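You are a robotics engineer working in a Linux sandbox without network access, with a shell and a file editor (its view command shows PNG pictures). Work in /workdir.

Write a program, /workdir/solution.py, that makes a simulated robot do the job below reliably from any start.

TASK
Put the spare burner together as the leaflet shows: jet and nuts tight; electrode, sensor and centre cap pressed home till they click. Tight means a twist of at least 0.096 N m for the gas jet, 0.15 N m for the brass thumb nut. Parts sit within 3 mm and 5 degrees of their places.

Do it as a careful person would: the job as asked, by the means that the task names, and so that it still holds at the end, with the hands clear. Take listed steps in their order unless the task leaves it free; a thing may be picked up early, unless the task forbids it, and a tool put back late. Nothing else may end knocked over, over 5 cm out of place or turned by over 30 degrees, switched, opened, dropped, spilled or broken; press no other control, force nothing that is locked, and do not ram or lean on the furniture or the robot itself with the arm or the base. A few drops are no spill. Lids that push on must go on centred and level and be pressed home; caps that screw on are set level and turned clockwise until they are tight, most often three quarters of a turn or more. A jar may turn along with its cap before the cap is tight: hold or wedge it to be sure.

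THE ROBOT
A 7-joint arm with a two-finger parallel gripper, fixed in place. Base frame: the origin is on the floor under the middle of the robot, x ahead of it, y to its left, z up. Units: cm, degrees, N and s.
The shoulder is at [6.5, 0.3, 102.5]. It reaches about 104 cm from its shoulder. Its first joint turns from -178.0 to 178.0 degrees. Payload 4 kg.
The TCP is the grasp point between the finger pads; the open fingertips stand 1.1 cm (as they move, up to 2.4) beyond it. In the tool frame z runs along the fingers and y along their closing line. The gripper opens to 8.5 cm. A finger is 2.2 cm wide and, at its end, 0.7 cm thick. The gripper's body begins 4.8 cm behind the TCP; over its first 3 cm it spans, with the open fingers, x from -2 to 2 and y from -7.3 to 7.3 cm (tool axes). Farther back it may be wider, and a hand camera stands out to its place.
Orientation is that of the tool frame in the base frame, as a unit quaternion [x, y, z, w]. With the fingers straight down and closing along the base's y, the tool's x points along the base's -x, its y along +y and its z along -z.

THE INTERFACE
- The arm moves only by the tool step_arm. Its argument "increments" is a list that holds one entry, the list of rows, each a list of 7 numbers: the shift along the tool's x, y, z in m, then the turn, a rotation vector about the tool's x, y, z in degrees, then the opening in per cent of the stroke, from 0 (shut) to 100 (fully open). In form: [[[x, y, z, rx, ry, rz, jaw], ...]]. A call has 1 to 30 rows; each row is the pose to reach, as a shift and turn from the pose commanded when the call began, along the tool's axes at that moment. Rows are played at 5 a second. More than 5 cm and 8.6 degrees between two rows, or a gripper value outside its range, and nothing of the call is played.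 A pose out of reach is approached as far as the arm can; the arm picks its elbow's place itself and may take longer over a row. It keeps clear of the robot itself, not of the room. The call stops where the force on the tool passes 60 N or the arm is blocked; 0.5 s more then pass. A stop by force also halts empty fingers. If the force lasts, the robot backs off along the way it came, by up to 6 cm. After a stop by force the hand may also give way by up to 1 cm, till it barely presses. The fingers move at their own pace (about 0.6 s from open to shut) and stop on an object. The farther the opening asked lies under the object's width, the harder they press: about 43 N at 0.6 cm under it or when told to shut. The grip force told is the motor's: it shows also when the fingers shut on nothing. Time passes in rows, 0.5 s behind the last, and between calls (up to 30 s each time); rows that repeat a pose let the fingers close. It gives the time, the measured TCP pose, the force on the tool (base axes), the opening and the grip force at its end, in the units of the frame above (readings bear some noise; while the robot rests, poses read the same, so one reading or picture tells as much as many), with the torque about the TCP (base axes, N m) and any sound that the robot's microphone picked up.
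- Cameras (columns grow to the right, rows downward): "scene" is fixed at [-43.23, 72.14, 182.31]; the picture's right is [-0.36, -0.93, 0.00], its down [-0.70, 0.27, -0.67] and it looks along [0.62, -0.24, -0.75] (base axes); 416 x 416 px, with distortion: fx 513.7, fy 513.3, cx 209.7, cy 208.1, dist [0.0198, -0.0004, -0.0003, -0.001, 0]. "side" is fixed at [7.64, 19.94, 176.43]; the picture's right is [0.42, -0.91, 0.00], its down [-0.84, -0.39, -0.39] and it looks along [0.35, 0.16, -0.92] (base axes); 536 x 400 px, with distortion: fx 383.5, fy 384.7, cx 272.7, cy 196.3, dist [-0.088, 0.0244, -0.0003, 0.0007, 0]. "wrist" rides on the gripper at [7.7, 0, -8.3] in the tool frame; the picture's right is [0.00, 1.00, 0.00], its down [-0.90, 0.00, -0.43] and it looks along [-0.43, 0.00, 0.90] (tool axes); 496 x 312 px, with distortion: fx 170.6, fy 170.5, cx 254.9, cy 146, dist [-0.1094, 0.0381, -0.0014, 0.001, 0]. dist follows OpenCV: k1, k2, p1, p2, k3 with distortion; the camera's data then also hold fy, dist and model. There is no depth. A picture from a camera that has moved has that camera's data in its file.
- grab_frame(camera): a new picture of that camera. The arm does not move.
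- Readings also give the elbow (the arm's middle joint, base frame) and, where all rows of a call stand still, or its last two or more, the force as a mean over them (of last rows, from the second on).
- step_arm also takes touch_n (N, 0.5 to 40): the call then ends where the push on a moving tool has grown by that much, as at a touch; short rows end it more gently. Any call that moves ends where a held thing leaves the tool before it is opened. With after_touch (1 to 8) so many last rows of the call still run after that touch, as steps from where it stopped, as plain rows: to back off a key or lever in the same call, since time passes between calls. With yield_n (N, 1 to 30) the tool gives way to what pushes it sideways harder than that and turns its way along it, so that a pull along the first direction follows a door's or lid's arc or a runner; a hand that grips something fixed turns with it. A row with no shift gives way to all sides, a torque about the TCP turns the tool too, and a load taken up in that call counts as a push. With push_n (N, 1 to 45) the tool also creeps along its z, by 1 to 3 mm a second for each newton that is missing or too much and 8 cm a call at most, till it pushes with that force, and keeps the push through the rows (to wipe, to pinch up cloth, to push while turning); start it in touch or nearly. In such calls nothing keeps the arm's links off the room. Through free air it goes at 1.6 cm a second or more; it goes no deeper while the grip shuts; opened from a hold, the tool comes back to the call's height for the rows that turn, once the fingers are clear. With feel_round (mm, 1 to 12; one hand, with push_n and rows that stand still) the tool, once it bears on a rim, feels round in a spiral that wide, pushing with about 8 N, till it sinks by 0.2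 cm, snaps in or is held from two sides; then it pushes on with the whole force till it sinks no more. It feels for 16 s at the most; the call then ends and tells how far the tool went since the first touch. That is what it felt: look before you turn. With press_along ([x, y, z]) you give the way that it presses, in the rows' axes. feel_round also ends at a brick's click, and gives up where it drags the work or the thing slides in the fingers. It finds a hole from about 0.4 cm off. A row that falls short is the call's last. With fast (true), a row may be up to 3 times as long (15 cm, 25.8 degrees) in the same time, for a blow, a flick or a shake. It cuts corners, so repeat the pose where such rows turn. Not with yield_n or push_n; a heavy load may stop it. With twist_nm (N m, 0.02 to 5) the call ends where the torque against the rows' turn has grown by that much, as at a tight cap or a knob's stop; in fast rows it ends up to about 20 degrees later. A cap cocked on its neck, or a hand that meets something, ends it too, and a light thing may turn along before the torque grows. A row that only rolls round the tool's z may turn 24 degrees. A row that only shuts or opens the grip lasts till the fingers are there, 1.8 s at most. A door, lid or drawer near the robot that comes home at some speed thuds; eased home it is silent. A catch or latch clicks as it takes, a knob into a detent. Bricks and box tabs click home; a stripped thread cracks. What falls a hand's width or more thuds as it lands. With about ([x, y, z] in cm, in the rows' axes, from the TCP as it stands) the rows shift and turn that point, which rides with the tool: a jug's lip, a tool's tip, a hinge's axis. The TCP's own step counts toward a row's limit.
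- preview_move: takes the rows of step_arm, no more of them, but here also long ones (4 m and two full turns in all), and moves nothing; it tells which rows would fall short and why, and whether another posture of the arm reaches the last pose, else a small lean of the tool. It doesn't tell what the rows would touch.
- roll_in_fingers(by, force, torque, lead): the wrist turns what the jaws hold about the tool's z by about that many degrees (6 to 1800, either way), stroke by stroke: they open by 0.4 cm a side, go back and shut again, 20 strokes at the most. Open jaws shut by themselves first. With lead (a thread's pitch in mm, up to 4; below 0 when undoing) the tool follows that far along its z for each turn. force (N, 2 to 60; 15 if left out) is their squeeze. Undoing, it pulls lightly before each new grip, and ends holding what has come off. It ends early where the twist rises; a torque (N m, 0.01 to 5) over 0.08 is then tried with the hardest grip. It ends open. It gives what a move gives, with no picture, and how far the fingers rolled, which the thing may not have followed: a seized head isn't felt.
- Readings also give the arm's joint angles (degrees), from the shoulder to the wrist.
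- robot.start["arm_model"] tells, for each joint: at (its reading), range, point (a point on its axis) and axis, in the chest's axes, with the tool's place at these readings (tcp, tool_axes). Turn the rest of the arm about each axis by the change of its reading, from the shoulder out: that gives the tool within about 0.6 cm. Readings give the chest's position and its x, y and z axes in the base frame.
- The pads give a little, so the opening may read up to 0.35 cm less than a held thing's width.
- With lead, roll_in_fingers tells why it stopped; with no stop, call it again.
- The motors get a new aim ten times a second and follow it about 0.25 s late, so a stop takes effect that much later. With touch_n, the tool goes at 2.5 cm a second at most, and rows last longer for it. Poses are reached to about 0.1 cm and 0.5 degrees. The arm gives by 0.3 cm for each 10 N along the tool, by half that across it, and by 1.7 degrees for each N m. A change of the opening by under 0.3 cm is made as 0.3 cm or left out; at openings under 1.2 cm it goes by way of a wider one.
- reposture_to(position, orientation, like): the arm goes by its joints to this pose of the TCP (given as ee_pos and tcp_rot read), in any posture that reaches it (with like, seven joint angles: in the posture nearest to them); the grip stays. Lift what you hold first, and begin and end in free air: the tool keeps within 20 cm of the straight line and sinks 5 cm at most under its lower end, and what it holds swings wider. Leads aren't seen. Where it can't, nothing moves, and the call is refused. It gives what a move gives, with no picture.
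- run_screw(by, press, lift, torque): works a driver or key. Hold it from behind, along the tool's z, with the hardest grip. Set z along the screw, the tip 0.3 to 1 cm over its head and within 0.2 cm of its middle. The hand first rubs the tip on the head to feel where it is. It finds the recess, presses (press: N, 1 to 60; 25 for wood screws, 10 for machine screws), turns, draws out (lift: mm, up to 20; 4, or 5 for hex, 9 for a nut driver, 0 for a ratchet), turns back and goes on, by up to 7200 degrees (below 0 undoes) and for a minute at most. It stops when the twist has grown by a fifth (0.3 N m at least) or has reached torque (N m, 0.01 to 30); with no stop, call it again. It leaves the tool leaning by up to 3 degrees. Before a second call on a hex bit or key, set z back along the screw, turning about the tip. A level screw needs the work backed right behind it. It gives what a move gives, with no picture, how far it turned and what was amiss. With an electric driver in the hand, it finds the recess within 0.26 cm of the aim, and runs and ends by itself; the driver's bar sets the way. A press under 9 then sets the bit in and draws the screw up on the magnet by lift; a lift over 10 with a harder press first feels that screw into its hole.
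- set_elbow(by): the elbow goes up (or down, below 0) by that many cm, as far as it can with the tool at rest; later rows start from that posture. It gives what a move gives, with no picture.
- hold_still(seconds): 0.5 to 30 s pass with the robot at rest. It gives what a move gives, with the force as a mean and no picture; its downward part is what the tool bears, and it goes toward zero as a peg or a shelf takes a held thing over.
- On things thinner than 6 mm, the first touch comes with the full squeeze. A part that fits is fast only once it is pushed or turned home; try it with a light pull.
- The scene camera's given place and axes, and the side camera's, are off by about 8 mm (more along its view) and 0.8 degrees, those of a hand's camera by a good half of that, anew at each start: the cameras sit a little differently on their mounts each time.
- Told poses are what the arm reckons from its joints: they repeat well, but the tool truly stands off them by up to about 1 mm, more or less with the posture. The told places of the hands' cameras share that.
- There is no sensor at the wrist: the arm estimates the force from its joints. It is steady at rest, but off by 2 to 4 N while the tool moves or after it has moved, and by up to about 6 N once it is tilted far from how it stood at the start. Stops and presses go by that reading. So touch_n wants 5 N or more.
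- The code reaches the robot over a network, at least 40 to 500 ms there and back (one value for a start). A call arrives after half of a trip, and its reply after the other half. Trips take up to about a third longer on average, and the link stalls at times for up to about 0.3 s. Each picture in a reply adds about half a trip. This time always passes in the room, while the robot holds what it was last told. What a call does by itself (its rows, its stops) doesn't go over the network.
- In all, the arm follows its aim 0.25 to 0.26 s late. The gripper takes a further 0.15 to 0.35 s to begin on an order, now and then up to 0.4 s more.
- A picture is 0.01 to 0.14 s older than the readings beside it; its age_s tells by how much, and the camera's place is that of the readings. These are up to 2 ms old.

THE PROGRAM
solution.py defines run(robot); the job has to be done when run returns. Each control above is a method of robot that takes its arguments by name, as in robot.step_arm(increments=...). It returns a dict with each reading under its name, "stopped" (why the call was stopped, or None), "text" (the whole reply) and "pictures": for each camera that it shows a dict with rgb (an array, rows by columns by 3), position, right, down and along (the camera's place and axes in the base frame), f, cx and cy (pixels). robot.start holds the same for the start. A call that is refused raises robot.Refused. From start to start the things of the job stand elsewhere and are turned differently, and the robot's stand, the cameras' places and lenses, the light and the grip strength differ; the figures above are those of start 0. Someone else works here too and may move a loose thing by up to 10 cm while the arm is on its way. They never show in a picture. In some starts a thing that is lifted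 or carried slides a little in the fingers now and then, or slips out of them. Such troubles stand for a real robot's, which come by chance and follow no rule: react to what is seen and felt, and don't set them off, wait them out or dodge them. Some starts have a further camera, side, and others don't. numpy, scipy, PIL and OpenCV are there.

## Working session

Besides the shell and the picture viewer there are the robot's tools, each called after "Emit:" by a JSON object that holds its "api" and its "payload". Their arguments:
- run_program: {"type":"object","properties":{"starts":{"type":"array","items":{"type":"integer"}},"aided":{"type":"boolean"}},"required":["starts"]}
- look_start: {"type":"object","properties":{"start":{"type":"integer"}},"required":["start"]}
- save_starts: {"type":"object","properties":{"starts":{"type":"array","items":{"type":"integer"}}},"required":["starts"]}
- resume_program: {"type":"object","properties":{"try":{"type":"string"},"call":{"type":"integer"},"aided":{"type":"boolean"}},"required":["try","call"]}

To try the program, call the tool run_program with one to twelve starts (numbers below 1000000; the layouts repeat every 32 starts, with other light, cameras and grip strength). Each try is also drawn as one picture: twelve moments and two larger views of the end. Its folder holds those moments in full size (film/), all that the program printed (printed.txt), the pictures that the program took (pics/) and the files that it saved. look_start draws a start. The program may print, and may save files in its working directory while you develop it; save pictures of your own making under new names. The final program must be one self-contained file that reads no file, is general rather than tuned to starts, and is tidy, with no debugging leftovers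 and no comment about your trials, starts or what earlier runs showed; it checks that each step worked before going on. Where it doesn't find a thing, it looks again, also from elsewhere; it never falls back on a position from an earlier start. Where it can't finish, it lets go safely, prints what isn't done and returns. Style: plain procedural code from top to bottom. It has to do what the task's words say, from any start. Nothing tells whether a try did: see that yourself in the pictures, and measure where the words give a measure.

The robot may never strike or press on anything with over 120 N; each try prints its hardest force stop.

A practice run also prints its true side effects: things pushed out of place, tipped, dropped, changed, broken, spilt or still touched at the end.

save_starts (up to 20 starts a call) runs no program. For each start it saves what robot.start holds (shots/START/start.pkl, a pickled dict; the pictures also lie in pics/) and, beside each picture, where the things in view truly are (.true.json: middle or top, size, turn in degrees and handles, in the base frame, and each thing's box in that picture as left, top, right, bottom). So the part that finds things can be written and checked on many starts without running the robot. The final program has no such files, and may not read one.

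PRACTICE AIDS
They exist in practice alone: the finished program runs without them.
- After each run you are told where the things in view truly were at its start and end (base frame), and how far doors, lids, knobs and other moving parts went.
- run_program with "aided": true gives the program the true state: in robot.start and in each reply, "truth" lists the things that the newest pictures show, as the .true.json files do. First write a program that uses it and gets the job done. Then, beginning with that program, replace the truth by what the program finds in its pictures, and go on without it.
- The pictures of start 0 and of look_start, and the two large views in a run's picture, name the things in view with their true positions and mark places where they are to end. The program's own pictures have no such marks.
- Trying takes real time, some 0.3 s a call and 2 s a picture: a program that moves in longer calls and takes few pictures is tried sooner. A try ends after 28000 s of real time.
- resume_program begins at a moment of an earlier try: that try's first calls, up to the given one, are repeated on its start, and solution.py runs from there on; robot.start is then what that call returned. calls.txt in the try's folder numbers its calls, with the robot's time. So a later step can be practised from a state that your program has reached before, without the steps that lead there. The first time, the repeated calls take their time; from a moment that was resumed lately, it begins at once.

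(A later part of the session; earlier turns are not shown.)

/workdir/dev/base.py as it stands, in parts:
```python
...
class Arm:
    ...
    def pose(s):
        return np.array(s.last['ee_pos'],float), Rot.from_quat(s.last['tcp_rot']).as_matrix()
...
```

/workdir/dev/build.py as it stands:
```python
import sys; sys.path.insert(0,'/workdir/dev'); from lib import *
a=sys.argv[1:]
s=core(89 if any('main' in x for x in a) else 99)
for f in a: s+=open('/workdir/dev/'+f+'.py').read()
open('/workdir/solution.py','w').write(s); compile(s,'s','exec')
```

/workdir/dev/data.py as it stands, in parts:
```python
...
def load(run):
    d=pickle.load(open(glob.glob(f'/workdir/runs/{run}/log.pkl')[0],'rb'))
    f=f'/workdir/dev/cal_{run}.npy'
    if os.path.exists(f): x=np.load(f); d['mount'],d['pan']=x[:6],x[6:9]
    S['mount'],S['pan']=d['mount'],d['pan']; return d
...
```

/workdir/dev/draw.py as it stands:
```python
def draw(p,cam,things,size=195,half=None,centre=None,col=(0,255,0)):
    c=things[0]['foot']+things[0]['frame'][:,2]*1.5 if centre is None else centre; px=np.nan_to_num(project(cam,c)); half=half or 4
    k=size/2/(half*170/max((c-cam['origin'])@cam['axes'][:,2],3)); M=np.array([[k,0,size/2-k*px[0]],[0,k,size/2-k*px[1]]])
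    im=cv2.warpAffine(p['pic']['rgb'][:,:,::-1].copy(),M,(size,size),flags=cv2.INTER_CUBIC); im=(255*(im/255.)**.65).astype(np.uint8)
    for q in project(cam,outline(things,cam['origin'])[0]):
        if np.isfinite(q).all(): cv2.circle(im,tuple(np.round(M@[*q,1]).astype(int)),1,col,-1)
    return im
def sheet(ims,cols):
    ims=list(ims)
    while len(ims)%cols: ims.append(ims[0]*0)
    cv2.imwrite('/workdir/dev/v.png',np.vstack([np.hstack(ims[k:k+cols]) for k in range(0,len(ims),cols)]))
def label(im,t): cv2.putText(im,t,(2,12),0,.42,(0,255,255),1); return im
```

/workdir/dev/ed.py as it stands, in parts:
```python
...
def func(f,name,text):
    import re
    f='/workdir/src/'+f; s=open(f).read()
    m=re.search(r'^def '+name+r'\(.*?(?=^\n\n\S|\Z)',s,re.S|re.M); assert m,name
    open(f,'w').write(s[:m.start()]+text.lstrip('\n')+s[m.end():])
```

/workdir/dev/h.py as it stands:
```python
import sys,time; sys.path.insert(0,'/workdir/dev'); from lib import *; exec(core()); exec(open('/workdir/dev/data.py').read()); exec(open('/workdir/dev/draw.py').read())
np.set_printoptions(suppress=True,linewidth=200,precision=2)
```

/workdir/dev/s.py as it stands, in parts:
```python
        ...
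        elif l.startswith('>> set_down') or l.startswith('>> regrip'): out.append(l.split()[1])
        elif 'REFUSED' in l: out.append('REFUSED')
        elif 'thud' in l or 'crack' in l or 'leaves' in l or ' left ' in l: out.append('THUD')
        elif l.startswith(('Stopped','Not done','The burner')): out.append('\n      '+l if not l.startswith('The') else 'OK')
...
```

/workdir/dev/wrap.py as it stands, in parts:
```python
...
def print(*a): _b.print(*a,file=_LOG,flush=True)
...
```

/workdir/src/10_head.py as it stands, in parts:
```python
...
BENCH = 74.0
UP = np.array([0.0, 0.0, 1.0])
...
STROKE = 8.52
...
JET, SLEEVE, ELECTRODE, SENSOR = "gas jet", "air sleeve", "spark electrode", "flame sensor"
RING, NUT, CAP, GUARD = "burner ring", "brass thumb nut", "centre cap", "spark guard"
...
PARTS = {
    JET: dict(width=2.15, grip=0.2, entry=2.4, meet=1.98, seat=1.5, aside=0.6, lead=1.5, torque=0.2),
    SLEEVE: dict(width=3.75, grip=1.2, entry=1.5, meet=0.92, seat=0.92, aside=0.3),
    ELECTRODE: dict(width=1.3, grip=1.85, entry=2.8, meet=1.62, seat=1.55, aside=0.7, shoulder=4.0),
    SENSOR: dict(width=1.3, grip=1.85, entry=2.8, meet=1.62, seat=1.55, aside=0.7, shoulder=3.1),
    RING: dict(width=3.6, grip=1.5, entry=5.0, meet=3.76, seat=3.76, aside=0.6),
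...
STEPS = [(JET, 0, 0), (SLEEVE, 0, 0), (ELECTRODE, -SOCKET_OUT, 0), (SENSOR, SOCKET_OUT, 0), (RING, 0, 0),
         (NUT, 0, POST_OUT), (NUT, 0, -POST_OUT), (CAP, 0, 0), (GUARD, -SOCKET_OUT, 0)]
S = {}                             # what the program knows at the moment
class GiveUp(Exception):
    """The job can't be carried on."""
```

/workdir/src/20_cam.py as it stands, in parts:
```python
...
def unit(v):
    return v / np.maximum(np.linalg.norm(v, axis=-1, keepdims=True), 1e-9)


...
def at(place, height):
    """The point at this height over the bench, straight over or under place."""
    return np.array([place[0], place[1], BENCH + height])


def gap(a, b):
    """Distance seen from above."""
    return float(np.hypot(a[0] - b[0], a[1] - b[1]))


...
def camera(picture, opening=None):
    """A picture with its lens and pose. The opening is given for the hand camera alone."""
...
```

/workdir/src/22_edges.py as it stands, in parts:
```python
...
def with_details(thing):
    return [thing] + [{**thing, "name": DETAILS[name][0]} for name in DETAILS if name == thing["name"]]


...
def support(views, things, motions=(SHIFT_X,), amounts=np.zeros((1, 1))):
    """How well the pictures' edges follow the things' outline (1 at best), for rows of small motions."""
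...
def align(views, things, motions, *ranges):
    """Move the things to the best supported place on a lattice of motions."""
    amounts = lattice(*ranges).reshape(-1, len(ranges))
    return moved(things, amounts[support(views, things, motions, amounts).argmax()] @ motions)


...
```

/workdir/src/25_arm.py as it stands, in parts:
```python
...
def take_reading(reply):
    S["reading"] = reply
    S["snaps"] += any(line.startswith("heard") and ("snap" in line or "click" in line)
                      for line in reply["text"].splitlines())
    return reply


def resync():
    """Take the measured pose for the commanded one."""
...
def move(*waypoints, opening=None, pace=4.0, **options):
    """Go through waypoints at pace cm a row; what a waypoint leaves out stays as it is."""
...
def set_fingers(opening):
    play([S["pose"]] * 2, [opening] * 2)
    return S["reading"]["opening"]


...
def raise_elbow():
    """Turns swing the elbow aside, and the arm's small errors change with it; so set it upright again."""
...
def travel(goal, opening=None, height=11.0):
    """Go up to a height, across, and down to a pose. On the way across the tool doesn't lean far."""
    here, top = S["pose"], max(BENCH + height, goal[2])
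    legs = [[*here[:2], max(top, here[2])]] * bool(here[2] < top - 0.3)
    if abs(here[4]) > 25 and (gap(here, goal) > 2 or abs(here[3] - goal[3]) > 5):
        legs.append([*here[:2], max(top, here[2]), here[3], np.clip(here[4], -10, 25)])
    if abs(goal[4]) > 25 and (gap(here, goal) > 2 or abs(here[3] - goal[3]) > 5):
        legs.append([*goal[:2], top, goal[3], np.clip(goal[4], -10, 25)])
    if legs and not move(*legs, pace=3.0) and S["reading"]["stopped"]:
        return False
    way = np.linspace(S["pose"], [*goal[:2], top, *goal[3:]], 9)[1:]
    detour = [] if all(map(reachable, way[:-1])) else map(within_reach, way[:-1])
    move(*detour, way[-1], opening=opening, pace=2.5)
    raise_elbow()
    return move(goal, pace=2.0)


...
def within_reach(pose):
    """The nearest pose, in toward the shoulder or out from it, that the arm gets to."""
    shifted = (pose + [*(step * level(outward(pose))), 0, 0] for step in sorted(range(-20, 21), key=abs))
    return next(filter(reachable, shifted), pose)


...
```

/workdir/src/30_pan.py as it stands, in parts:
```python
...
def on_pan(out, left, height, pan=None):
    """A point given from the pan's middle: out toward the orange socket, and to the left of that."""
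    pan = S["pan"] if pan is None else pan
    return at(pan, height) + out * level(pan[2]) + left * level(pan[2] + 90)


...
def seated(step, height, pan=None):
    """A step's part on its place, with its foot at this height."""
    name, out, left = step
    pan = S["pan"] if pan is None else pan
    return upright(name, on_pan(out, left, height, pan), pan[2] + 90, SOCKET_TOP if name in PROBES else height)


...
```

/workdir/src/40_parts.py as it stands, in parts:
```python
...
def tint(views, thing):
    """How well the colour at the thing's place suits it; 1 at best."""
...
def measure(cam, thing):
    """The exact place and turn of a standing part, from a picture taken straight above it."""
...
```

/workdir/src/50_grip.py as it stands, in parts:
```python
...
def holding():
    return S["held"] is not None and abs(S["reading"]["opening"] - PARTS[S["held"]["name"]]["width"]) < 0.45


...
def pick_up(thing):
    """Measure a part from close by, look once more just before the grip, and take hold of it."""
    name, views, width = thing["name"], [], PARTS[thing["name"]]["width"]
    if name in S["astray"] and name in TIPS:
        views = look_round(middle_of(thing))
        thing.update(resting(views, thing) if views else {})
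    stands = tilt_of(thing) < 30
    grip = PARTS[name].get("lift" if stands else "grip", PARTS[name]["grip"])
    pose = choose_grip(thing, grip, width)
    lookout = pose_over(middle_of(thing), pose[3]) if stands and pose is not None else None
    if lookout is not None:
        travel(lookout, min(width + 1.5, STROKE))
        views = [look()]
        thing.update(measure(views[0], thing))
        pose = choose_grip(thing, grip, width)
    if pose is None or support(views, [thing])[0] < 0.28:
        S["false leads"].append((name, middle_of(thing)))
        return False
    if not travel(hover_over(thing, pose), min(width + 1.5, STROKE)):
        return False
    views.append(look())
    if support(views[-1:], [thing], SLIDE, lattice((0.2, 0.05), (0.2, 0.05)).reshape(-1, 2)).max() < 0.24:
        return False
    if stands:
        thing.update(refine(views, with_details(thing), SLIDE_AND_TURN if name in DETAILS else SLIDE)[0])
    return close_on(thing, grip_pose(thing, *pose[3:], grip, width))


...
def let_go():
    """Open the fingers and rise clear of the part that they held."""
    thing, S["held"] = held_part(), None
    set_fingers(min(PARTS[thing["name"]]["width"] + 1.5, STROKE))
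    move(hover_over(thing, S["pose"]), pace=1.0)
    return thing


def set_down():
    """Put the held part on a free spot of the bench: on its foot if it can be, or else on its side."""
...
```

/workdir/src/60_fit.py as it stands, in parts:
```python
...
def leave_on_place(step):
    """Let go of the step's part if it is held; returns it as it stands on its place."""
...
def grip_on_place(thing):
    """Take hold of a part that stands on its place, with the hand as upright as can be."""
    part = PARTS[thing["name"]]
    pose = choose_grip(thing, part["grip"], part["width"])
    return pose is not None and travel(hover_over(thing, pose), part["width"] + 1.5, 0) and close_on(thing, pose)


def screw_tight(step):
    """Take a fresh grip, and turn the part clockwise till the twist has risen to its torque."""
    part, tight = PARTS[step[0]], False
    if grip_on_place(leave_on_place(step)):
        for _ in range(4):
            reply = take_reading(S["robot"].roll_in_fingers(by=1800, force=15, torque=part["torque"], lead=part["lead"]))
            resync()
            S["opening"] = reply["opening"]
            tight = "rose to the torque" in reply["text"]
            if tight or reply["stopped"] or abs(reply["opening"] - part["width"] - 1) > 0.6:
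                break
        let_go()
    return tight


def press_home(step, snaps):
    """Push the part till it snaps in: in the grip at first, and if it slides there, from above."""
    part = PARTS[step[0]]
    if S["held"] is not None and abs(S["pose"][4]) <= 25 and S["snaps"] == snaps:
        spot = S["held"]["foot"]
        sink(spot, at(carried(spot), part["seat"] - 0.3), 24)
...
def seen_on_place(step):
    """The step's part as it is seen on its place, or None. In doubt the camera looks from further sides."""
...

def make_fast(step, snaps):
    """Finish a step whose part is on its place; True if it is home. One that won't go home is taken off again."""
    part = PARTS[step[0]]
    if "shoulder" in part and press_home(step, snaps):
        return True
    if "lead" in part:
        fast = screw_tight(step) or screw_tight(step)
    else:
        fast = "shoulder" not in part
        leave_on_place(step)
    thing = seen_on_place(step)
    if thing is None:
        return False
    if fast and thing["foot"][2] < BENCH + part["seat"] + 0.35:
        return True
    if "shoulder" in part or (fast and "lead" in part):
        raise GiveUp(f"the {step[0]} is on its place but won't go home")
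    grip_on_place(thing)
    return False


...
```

```bash
cd /workdir; cat dev/data.py dev/draw.py dev/lib.py; cat > dev/t.py <<'E'
exec(open('/workdir/dev/h.py').read())
import glob,pickle,collections
res=collections.defaultdict(list)
for d in sorted(glob.glob('/workdir/runs/023_*')):
    L=pickle.load(open(d+'/log.pkl','rb'))
    for p in L['pics']:
        if 'seen_on_place' not in p['tag']: continue
        S.update(p['state']); cam=camera(p['pic'],p['reading']['opening'])
        k=len(S['done'])
        for j,step in enumerate(STEPS):
            if j<k or j>k+3: continue
            if gap(cam['tcp'],on_pan(*step[1:],0))>9: continue
            things = with_details(seated(step, PARTS[step[0]]["seat"]))[:1 + (step[0] == RING)]
            found = align([cam], things, np.eye(3, 6), (0.2, 0.1), (0.2, 0.1), (1.3, 0.05))
            res[(step[0],'there' if j==k else 'empty after '+STEPS[k][0])].append((support([cam],found)[0],found[0]['foot'][2]-things[0]['foot'][2],tint([cam],found[0])))
for k in sorted(res):
    a=np.array(res[k]); print(k,len(a),'score',a[:,0].min().round(2),a[:,0].max().round(2),'dz',a[:,1].min().round(2),a[:,1].max().round(2),'tint',a[:,2].min().round(2),a[:,2].max().round(2))
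E
python3 dev/t.py
```

```text
import pickle,glob,os
def load(run):
    d=pickle.load(open(glob.glob(f'/workdir/runs/{run}/log.pkl')[0],'rb'))
    f=f'/workdir/dev/cal_{run}.npy'
    if os.path.exists(f): x=np.load(f); d['mount'],d['pan']=x[:6],x[6:9]
    S['mount'],S['pan']=d['mount'],d['pan']; return d
def cam_of(p): return camera(p['pic'],p['reading']['opening'])
def truth(p,name,near=None):
    L=[t for t in p['truth'] if t['name']==name]
    if not L: return None
    near=p['reading']['ee_pos'] if near is None else near
    t=dict(min(L,key=lambda t:gap(t['centre'],near))); t['foot']=np.array([*t['centre'][:2],t['foot_top_z'][0]]); return t
def draw(p,cam,things,size=195,half=None,centre=None,col=(0,255,0)):
    c=things[0]['foot']+things[0]['frame'][:,2]*1.5 if centre is None else centre; px=np.nan_to_num(project(cam,c)); half=half or 4
    k=size/2/(half*170/max((c-cam['origin'])@cam['axes'][:,2],3)); M=np.array([[k,0,size/2-k*px[0]],[0,k,size/2-k*px[1]]])
    im=cv2.warpAffine(p['pic']['rgb'][:,:,::-1].copy(),M,(size,size),flags=cv2.INTER_CUBIC); im=(255*(im/255.)**.65).astype(np.uint8)
    for q in project(cam,outline(things,cam['origin'])[0]):
        if np.isfinite(q).all(): cv2.circle(im,tuple(np.round(M@[*q,1]).astype(int)),1,col,-1)
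    return im
def sheet(ims,cols):
    ims=list(ims)
    while len(ims)%cols: ims.append(ims[0]*0)
    cv2.imwrite('/workdir/dev/v.png',np.vstack([np.hstack(ims[k:k+cols]) for k in range(0,len(ims),cols)]))
def label(im,t): cv2.putText(im,t,(2,12),0,.42,(0,255,255),1); return im
import glob,os
def core(upto=99):
    return ''.join(open(f).read() for f in sorted(glob.glob('/workdir/src/*.py')) if int(os.path.basename(f)[:2])<=upto)
('air sleeve', 'empty after gas jet') 17 score 0.07 0.17 dz -0.25 1.3 tint 1.0 1.0
('air sleeve', 'there') 15 score 0.16 0.71 dz -0.15 0.65 tint 0.93 1.0
('brass thumb nut', 'empty after burner ring') 24 score -0.05 0.28 dz -1.3 -0.85 tint 0.0 0.1
('brass thumb nut', 'there') 27 score 0.41 0.66 dz -0.55 0.45 tint 0.9 1.0
('burner ring', 'empty after air sleeve') 15 score 0.02 0.23 dz -1.3 0.85 tint 0.0 0.46
('burner ring', 'there') 12 score 0.65 0.74 dz -0.2 0.05 tint 1.0 1.0
('centre cap', 'empty after brass thumb nut') 27 score -0.12 0.43 dz -0.65 1.3 tint 0.0 1.0
('centre cap', 'empty after burner ring') 12 score 0.16 0.23 dz 0.75 1.3 tint 1.0 1.0
('flame sensor', 'empty after air sleeve') 15 score -0.02 0.43 dz -1.3 -0.3 tint 0.6 1.0
('flame sensor', 'empty after gas jet') 17 score -0.08 0.08 dz -1.2 -0.1 tint 1.0 1.0
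('gas jet', 'there') 17 score 0.3 0.52 dz -0.4 0.95 tint 0.37 1.0
('spark electrode', 'empty after air sleeve') 15 score -0.06 0.14 dz -1.3 0.0 tint 0.0 1.0
('spark electrode', 'empty after gas jet') 17 score -0.08 0.13 dz -1.3 -0.1 tint 0.0 1.0
('spark guard', 'there') 16 score 0.43 0.65 dz -0.4 0.25 tint 1.0 1.0
```

```bash
cd /workdir; cat > dev/seen.py <<'E'
import sys,glob,re,collections
seat={'gas jet':75.5,'air sleeve':74.92,'burner ring':77.76,'brass thumb nut':78.1,'spark guard':74.9,'centre cap':80.2,'flame sensor':75.55,'spark electrode':75.55}
R=collections.defaultdict(list)
for d in sum([sorted(glob.glob(f'/workdir/runs/{a}_*')) for a in sys.argv[1:]],[]):
    last=None
    for l in open(d+'/log.txt'):
        m=re.match(r'>> support (.*) (\d+) (-?[\d.]+)',l)
        if m and m[1]!='pan': last=(int(m[2]),float(m[3]))
        if l.startswith('>> seen_on_place'):
            name=l.split('[[')[1].split(',')[0]; m=re.search(r'@\[([^\]]*)\]',l)
            R[name].append(f"{last[0]}:{last[1]:.2f}/"+(f"{float(m[1].split()[2])-seat[name]:+.2f}" if m else 'None'))
for k in R: print(k,' '.join(R[k]))
E
python3 dev/seen.py 022 023; grep -h '>> support' runs/02[23]_*/log.txt | awk '{n=$(NF-1); s=$NF; $NF=""; $(NF-1)=""; k=$0; c[k]++; if(s<0.36) low[k]=low[k]" "s} END{for(k in c) print k,c[k],low[k]}'
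```

```text
gas jet 1:0.39/+0.10 2:0.46/+0.05 1:0.45/+0.25 1:0.41/+0.10 2:0.55/+0.10 1:0.42/+0.25 2:0.43/-0.05 1:0.41/+0.15 2:0.49/+0.15 2:0.49/+0.30 2:0.50/+0.15 1:0.36/+0.05 1:0.40/+0.00 1:0.43/-0.10 1:0.50/+0.30
air sleeve 1:0.60/-0.05 1:0.65/+0.00 1:0.57/-0.30 1:0.63/+0.30 3:0.17/None 1:0.68/-0.15 1:0.66/+0.10 1:0.60/+0.20 1:0.71/-0.15 1:0.60/+0.10 1:0.62/+0.05 1:0.67/+0.10 1:0.70/+0.10 1:0.61/+0.20 1:0.64/+0.10 1:0.59/+0.15
burner ring 1:0.70/-0.05 1:0.73/-0.10 1:0.75/+0.00 1:0.74/-0.05 1:0.72/-0.05 1:0.73/-0.05 1:0.68/+0.00 1:0.71/+0.00 1:0.72/+0.00 1:0.74/-0.05 1:0.74/-0.05 1:0.73/-0.20 1:0.65/-0.10 1:0.74/-0.10 1:0.72/+0.05
brass thumb nut 1:0.50/-0.15 2:0.62/-0.05 2:0.61/+0.00 1:0.64/+0.20 1:0.49/+0.05 1:0.61/-0.15 2:0.58/-0.05 2:0.65/+0.05 1:0.58/-0.25 1:0.64/-0.05 1:0.41/-0.15 1:0.63/-0.10 1:0.56/-0.15 1:0.64/+0.10 1:0.54/-0.25 1:0.65/-0.30 1:0.51/-0.25 1:0.64/-0.10 1:0.55/-0.20 1:0.65/+0.30 1:0.49/-0.20 1:0.60/-0.15 1:0.55/-0.15 1:0.65/+0.20 1:0.49/-0.25 1:0.61/-0.20 1:0.50/-0.15 1:0.65/+0.05 1:0.56/-0.30 2:0.68/+0.05
spark guard 1:0.51/-0.10 1:0.40/-0.15 2:0.58/-0.10 2:0.62/+0.05 2:0.63/+0.05 1:0.63/-0.20 1:0.63/-0.20 1:0.65/-0.20 1:0.62/-0.15 2:0.53/+0.25 1:0.58/+0.00 1:0.58/-0.30 1:0.59/-0.25 2:0.60/-0.15 1:0.62/-0.30
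>> support brass thumb nut   105  0.00
>> support burner ring   47  -0.02
>> support spark electrode   32  0.29 0.32 0.30 0.26 0.29 0.31 0.34 0.34 0.20 0.27 0.35 0.34
>> support pan   178 
>> support gas jet   55  0.00 0.30 0.03
>> support spark guard   50 
>> support centre cap   34 
>> support flame sensor   30  0.35 0.35
>> support air sleeve   52  0.16 0.17 0.17 0.01
```

```bash
cd /workdir; awk '/== \(.air/{f=1} /== \(.spark el/{f=0} f' runs/023_start14/log.txt | grep -v 'set_elbow' | cut -c1-200 | sed -n 8,42p; awk '/== \(.spark el/{f=1} /== \(.flame/{f=0} f' runs/023_start31/log.txt | grep -v '^  #' | cut -c1-200 | head -24; cat > dev/t.py <<'E'
exec(open('/workdir/dev/h.py').read())
import glob,pickle,collections
ims=[]
for d in sorted(glob.glob('/workdir/runs/023_*')):
    L=pickle.load(open(d+'/log.pkl','rb'))
    for p in L['pics']:
        if p['tag']!='pick_up' or len(p['state']['done'])!=2: continue
        S.update(p['state']); cam=camera(p['pic'],p['reading']['opening'])
        th=[t for t in S['loose'] if t['name']==ELECTRODE][0]
        th=measure(cam,th); ims.append(label(draw(p,cam,[th],size=170,half=2.5,centre=th['foot']+3*UP),f"{d[-2:]} {support([cam],[th])[0]:.2f}"))
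sheet(ims,7)
E
python3 dev/t.py
```

```text
  #125 travel t=268.3 p=[52.95, 13.55, 84.95] h=60.1 F=[-1.6, -0.2, 1.1] o=5.24 g=0.1 q3,7=14,53 
  #126 travel t=269.6 p=[52.94, 13.62, 80.23] h=60.0 F=[0.2, 1.5, 0.8] o=5.24 g=0.1 q3,7=12,54 
  #127 pic[23] pick_up
>> support air sleeve 1 0.67
  #128 descend t=272.0 p=[52.95, 13.67, 77.47] h=60.0 F=[-0.4, -0.3, 1.1] o=5.24 g=0.0 q3,7=12,55 
  #129 set_fingers t=274.0 p=[52.96, 13.67, 77.49] h=60.0 F=[-0.3, -0.1, 1.1] o=3.8 g=27.6 q3,7=12,55 
>> close_on  -> True 
>> pick_up [air sleeve@[52.93 13.61 74.  ] ax[0. 0. 1.] yaw0.0 s0.65] -> True TRUE [52.9, 13.7, 75.4] yaw 26.0 tilt 0
>> choose_placing  -> [[44.79 38.36 78.41 59.97  0.  ], 0.03] 
  #130 carry_over t=275.4 p=[52.95, 13.56, 79.49] h=60.0 F=[0.8, -1.2, -0.9] o=3.8 g=27.8 q3,7=12,55 
  #131 travel t=276.5 p=[52.94, 13.61, 84.97] h=60.0 F=[0.6, 0.4, -3.7] o=3.8 g=28.0 q3,7=13,53 
  #132 travel t=277.9 p=[50.22, 22.0, 84.8] h=59.7 F=[-1.3, -1.1, 0.3] o=0.6 g=2.6 q3,7=14,43 ['stopped in row 4: the held thing left the tool; the commanded pose is now the measured one']
  #133 travel t=280.4 p=[44.76, 38.37, 84.87] h=59.7 F=[-0.7, 3.0, 2.1] o=0.0 g=21.3 q3,7=14,24 
>> carry_over  -> False 
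  #134 pic[24] seen_on_place
>> support air sleeve 1 0.16
  #135 travel t=281.7 p=[44.76, 38.36, 86.02] h=59.7 F=[0.4, -1.4, -0.5] o=0.0 g=21.8 q3,7=15,24 
  #136 travel t=284.7 p=[44.8, 38.28, 86.02] h=135.3 F=[-0.3, 1.1, 0.7] o=8.52 g=0.1 q3,7=-5,88 
  #137 travel t=285.6 p=[44.76, 38.31, 86.06] h=135.3 F=[-0.5, 0.7, 0.7] o=8.52 g=0.1 q3,7=-5,87 
  #138 pic[25] look_from<seen_on_place
>> support pan 1 0.69
>> pan_has_moved  -> False [44.76 38.3  44.97]
>> support air sleeve 2 0.17
  #139 travel t=291.5 p=[44.77, 38.32, 86.04] h=-23.5 F=[-1.5, 0.7, 0.1] o=8.52 g=0.2 q3,7=35,-47 
  #140 travel t=292.8 p=[44.72, 38.23, 86.01] h=-45.0 F=[-0.6, -0.5, 0.9] o=8.52 g=0.0 q3,7=41,-65 
  #142 travel t=295.7 p=[44.72, 38.33, 86.03] h=-45.3 F=[-0.4, 0.2, 2.1] o=8.52 g=0.0 q3,7=11,-83 
  #143 pic[26] look_from<seen_on_place
>> support pan 1 0.68
>> pan_has_moved  -> False [44.76 38.3  44.97]
>> support air sleeve 3 0.17
>> seen_on_place [[air sleeve, 0, 0]] -> None TRUE [51.5, 17.6, 75.4] yaw 11.0 tilt 0
  #144 travel t=297.6 p=[44.74, 38.23, 91.95] h=-45.3 F=[1.0, 0.4, -0.4] o=8.52 g=0.0 q3,7=12,-84 
  #145 travel t=299.6 p=[48.94, 25.49, 91.98] h=-45.3 F=[-0.8, -1.2, 0.0] o=8.52 g=0.0 q3,7=12,-69 
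  #146 travel t=300.5 p=[48.93, 25.51, 91.95] h=-45.3 F=[-1.0, -0.8, 0.0] o=8.52 g=0.1 q3,7=12,-70 
  #147 pic[27] look_from<survey
== ('spark electrode', -7.8, 0)
>> choose_grip  -> [66.85 49.02 79.15 60.   20.  ] 
>> choose_grip  -> [66.78 49.06 79.15 60.   20.  ] 
>> support spark electrode 1 0.42
>> support spark electrode 1 0.20
>> pick_up [spark electrode@[66.93 49.32 74.6 ] ax[0. 0. 1.] yaw0.0 s0.60] -> False TRUE [67.1, 49.2, 77.0] yaw -82.0 tilt 0
>> support pan 1 0.66
>> pan_has_moved  -> False [44.72 53.42 45.07]
>> survey  -> None 
     centre cap@[49.95 33.09 74.  ] ax[0. 0. 1.] yaw0.0 s0.82 TRUE [49.9, 33.0, 74.7] yaw -37.0 tilt 0
     brass thumb nut@[24.74 54.28 74.  ] ax[0. 0. 1.] yaw0.0 s0.70 TRUE [24.8, 54.2, 75.1] yaw -128.0 tilt 0
     brass thumb nut@[24.67 49.13 74.  ] ax[0. 0. 1.] yaw0.0 s0.69 TRUE [24.7, 49.1, 75.1] yaw 171.0 tilt 0
     spark guard@[49.78 24.   74.  ] ax[0. 0. 1.] yaw0.0 s0.66 TRUE [49.7, 24.0, 77.1] yaw 110.0 tilt 0
     spark electrode@[67.   49.28 74.6 ] ax[0. 0. 1.] yaw0.0 s0.64 TRUE [67.1, 49.2, 77.0] yaw -82.0 tilt 0
     burner ring@[27.48 68.42 74.  ] ax[0. 0. 1.] yaw0.0 s0.62 TRUE [27.6, 68.4, 75.5] yaw 73.0 tilt 0
     flame sensor@[67.81 43.72 74.6 ] ax[0. 0. 1.] yaw0.0 s0.43 TRUE [67.9, 43.7, 77.1] yaw -82.0 tilt 0
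>> choose_grip  -> [66.92 48.99 79.15 75.   20.  ] 
>> choose_grip  -> [66.85 48.98 79.15 75.   20.  ] 
>> support spark electrode 1 0.43
>> support spark electrode 1 0.27
>> close_on  -> True 
>> pick_up [spark electrode@[67.04 49.21 74.6 ] ax[0. 0. 1.] yaw0.0 s0.64] -> True TRUE [67.0, 49.2, 77.1] yaw -81.0 tilt 0
>> choose_placing  -> [[39.13 47.6  80.2  75.07 20.07], 0.13] 
>> carry_over  -> True 
```

View /workdir/dev/v.png

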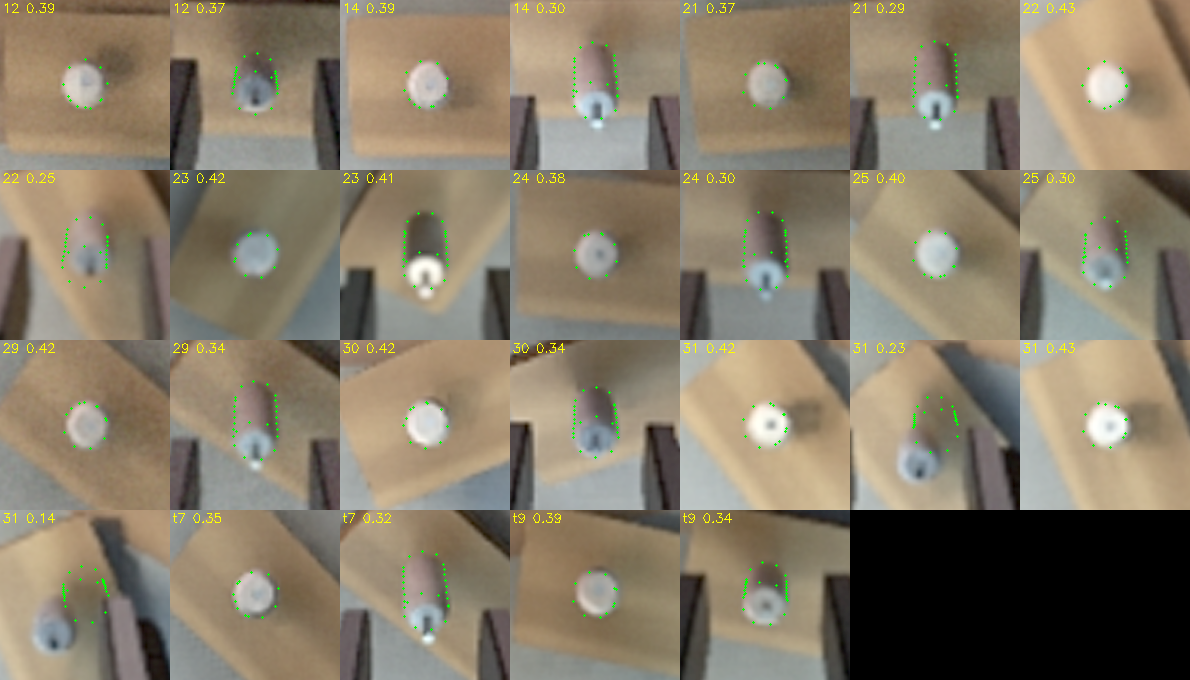

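```bash
cd /workdir; cat > dev/t.py <<'E'
import sys; sys.path.insert(0,'/workdir/dev'); from ed import *
sub('50_grip.py','.reshape(-1, 2)).max() < 0.24:','.reshape(-1, 2)).max() < 0.17:')
sub('25_arm.py','''    move(*detour, way[-1], opening=opening, pace=2.5)
    raise_elbow()''','''    if not move(*detour, way[-1], opening=opening, pace=2.5) and S["reading"]["stopped"]:
        return False
    raise_elbow()''')
func('60_fit.py','screw_tight','''
def screw_tight(step):
    """Turn the part clockwise till the twist has risen to its torque, with a fresh grip and if need be a second one.

    Returns whether it came tight, and by what share of its thread the fingers have turned it.
    """
    part, tight, rolled = PARTS[step[0]], False, 0.0
    for _ in range(2):
        if tight or not grip_on_place(leave_on_place(step)):
            continue
        for _ in range(4):
            reply = take_reading(S["robot"].roll_in_fingers(by=1800, force=15, torque=part["torque"], lead=part["lead"]))
            resync()
            S["opening"], tight = reply["opening"], "rose to the torque" in reply["text"]
            rolled += reply["fingers rolled"]
            if tight or reply["stopped"] or abs(reply["opening"] - part["width"] - 1) > 0.6:
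                break
        let_go()
    return tight, rolled / 3600 * part["lead"] / (part["meet"] - part["seat"])
''')
func('60_fit.py','make_fast','''
def make_fast(step, snaps):
    """Finish a step whose part is on its place; True if it is home. One that is loose there is taken off again."""
    part = PARTS[step[0]]
    if "shoulder" in part and press_home(step, snaps):
        return True
    tight, share = screw_tight(step) if "lead" in part else (False, 0.0)
    leave_on_place(step)
    thing = seen_on_place(step)
    if thing is None:
        return False
    down = thing["foot"][2] < BENCH + part["seat"] + 0.35 or share > 0.75
    if down and "shoulder" not in part and tight == ("lead" in part):
        return True
    if grip_on_place(thing) and (tight or "shoulder" in part):
        let_go()
        raise GiveUp(f"the {step[0]} is on its place but won't go home")
    return False
''')
E
python3 dev/t.py
cat > dev/drop.py <<'E'

_dropped=set(); _carry=carry_over; _carry_out=carry_out; _P={}
def carry_over(pose):
    if not _P:
        r=np.random.default_rng(int(S['robot'].start['pictures']['scene']['rgb'].astype(np.int64).sum()))
        _P.update(rng=r,plan=[GUARD,r.choice([ELECTRODE,SENSOR]),r.choice([JET,JET,SLEEVE]),r.choice([RING,NUT,CAP])]); print('>> PLAN',_P['plan'])
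    name,r=S['held']['name'],_P['rng']
    if name in _P['plan'] and name not in _dropped:
        _dropped.add(name)
        move(S['pose'][:3]+2*UP,pace=1.0); move(at(S['pose'],11.5),pace=3)
        way=np.linalg.norm(pose[:2]-S['pose'][:2]); far=r.uniform(2,min(way-1,14)); tilt=r.choice([0,0,15,30]) if name in (GUARD,NUT,RING) else r.choice([10,25,40])
        p=S['pose'][:2]+unit(pose[:2]-S['pose'][:2])*far
        pitch=S['pose'][4]+tilt if S['pose'][4]+tilt<=45 else S['pose'][4]-tilt
        move(within_reach(np.array([*at(p,12),S['pose'][3],pitch])),pace=2.5)
        set_fingers(min(PARTS[name]['width']+1.5,STROKE)); move(S['pose'][:3]+UP); set_fingers(0)
        print('>> FORCED DROP',name,round(far,1),tilt,S['pose'])
        return holding()
    return _carry(pose)
def carry_out(step):
    try: _carry_out(step)
    except GiveUp as e:
        print('Stopped',e)
        if holding(): set_down()
        if step[0]==RING: raise
        STEPS_SKIPPED.append(step); S['done'].append(step)
STEPS_SKIPPED=[]
E
python3 - <<'E'
import sys; sys.path.insert(0,'/workdir/dev'); from ed import *
sub('/workdir/dev/s.py',"        elif 'REFUSED' in l","        elif l.startswith('>> FORCED'): out.append('DROP')\n        elif l.startswith('>> resting'): out.append('rest'+(l.split('tilt ')[-1] if 'tilt' in l else '?'))\n        elif 'REFUSED' in l")
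sub('/workdir/dev/s.py',"elif 'thud' in l or","elif 'left the tool' in l: out.append('SLIP')\n        elif 'thud' in l or")
E
python3 dev/build.py drop wrap
```

```text
(no output)
```

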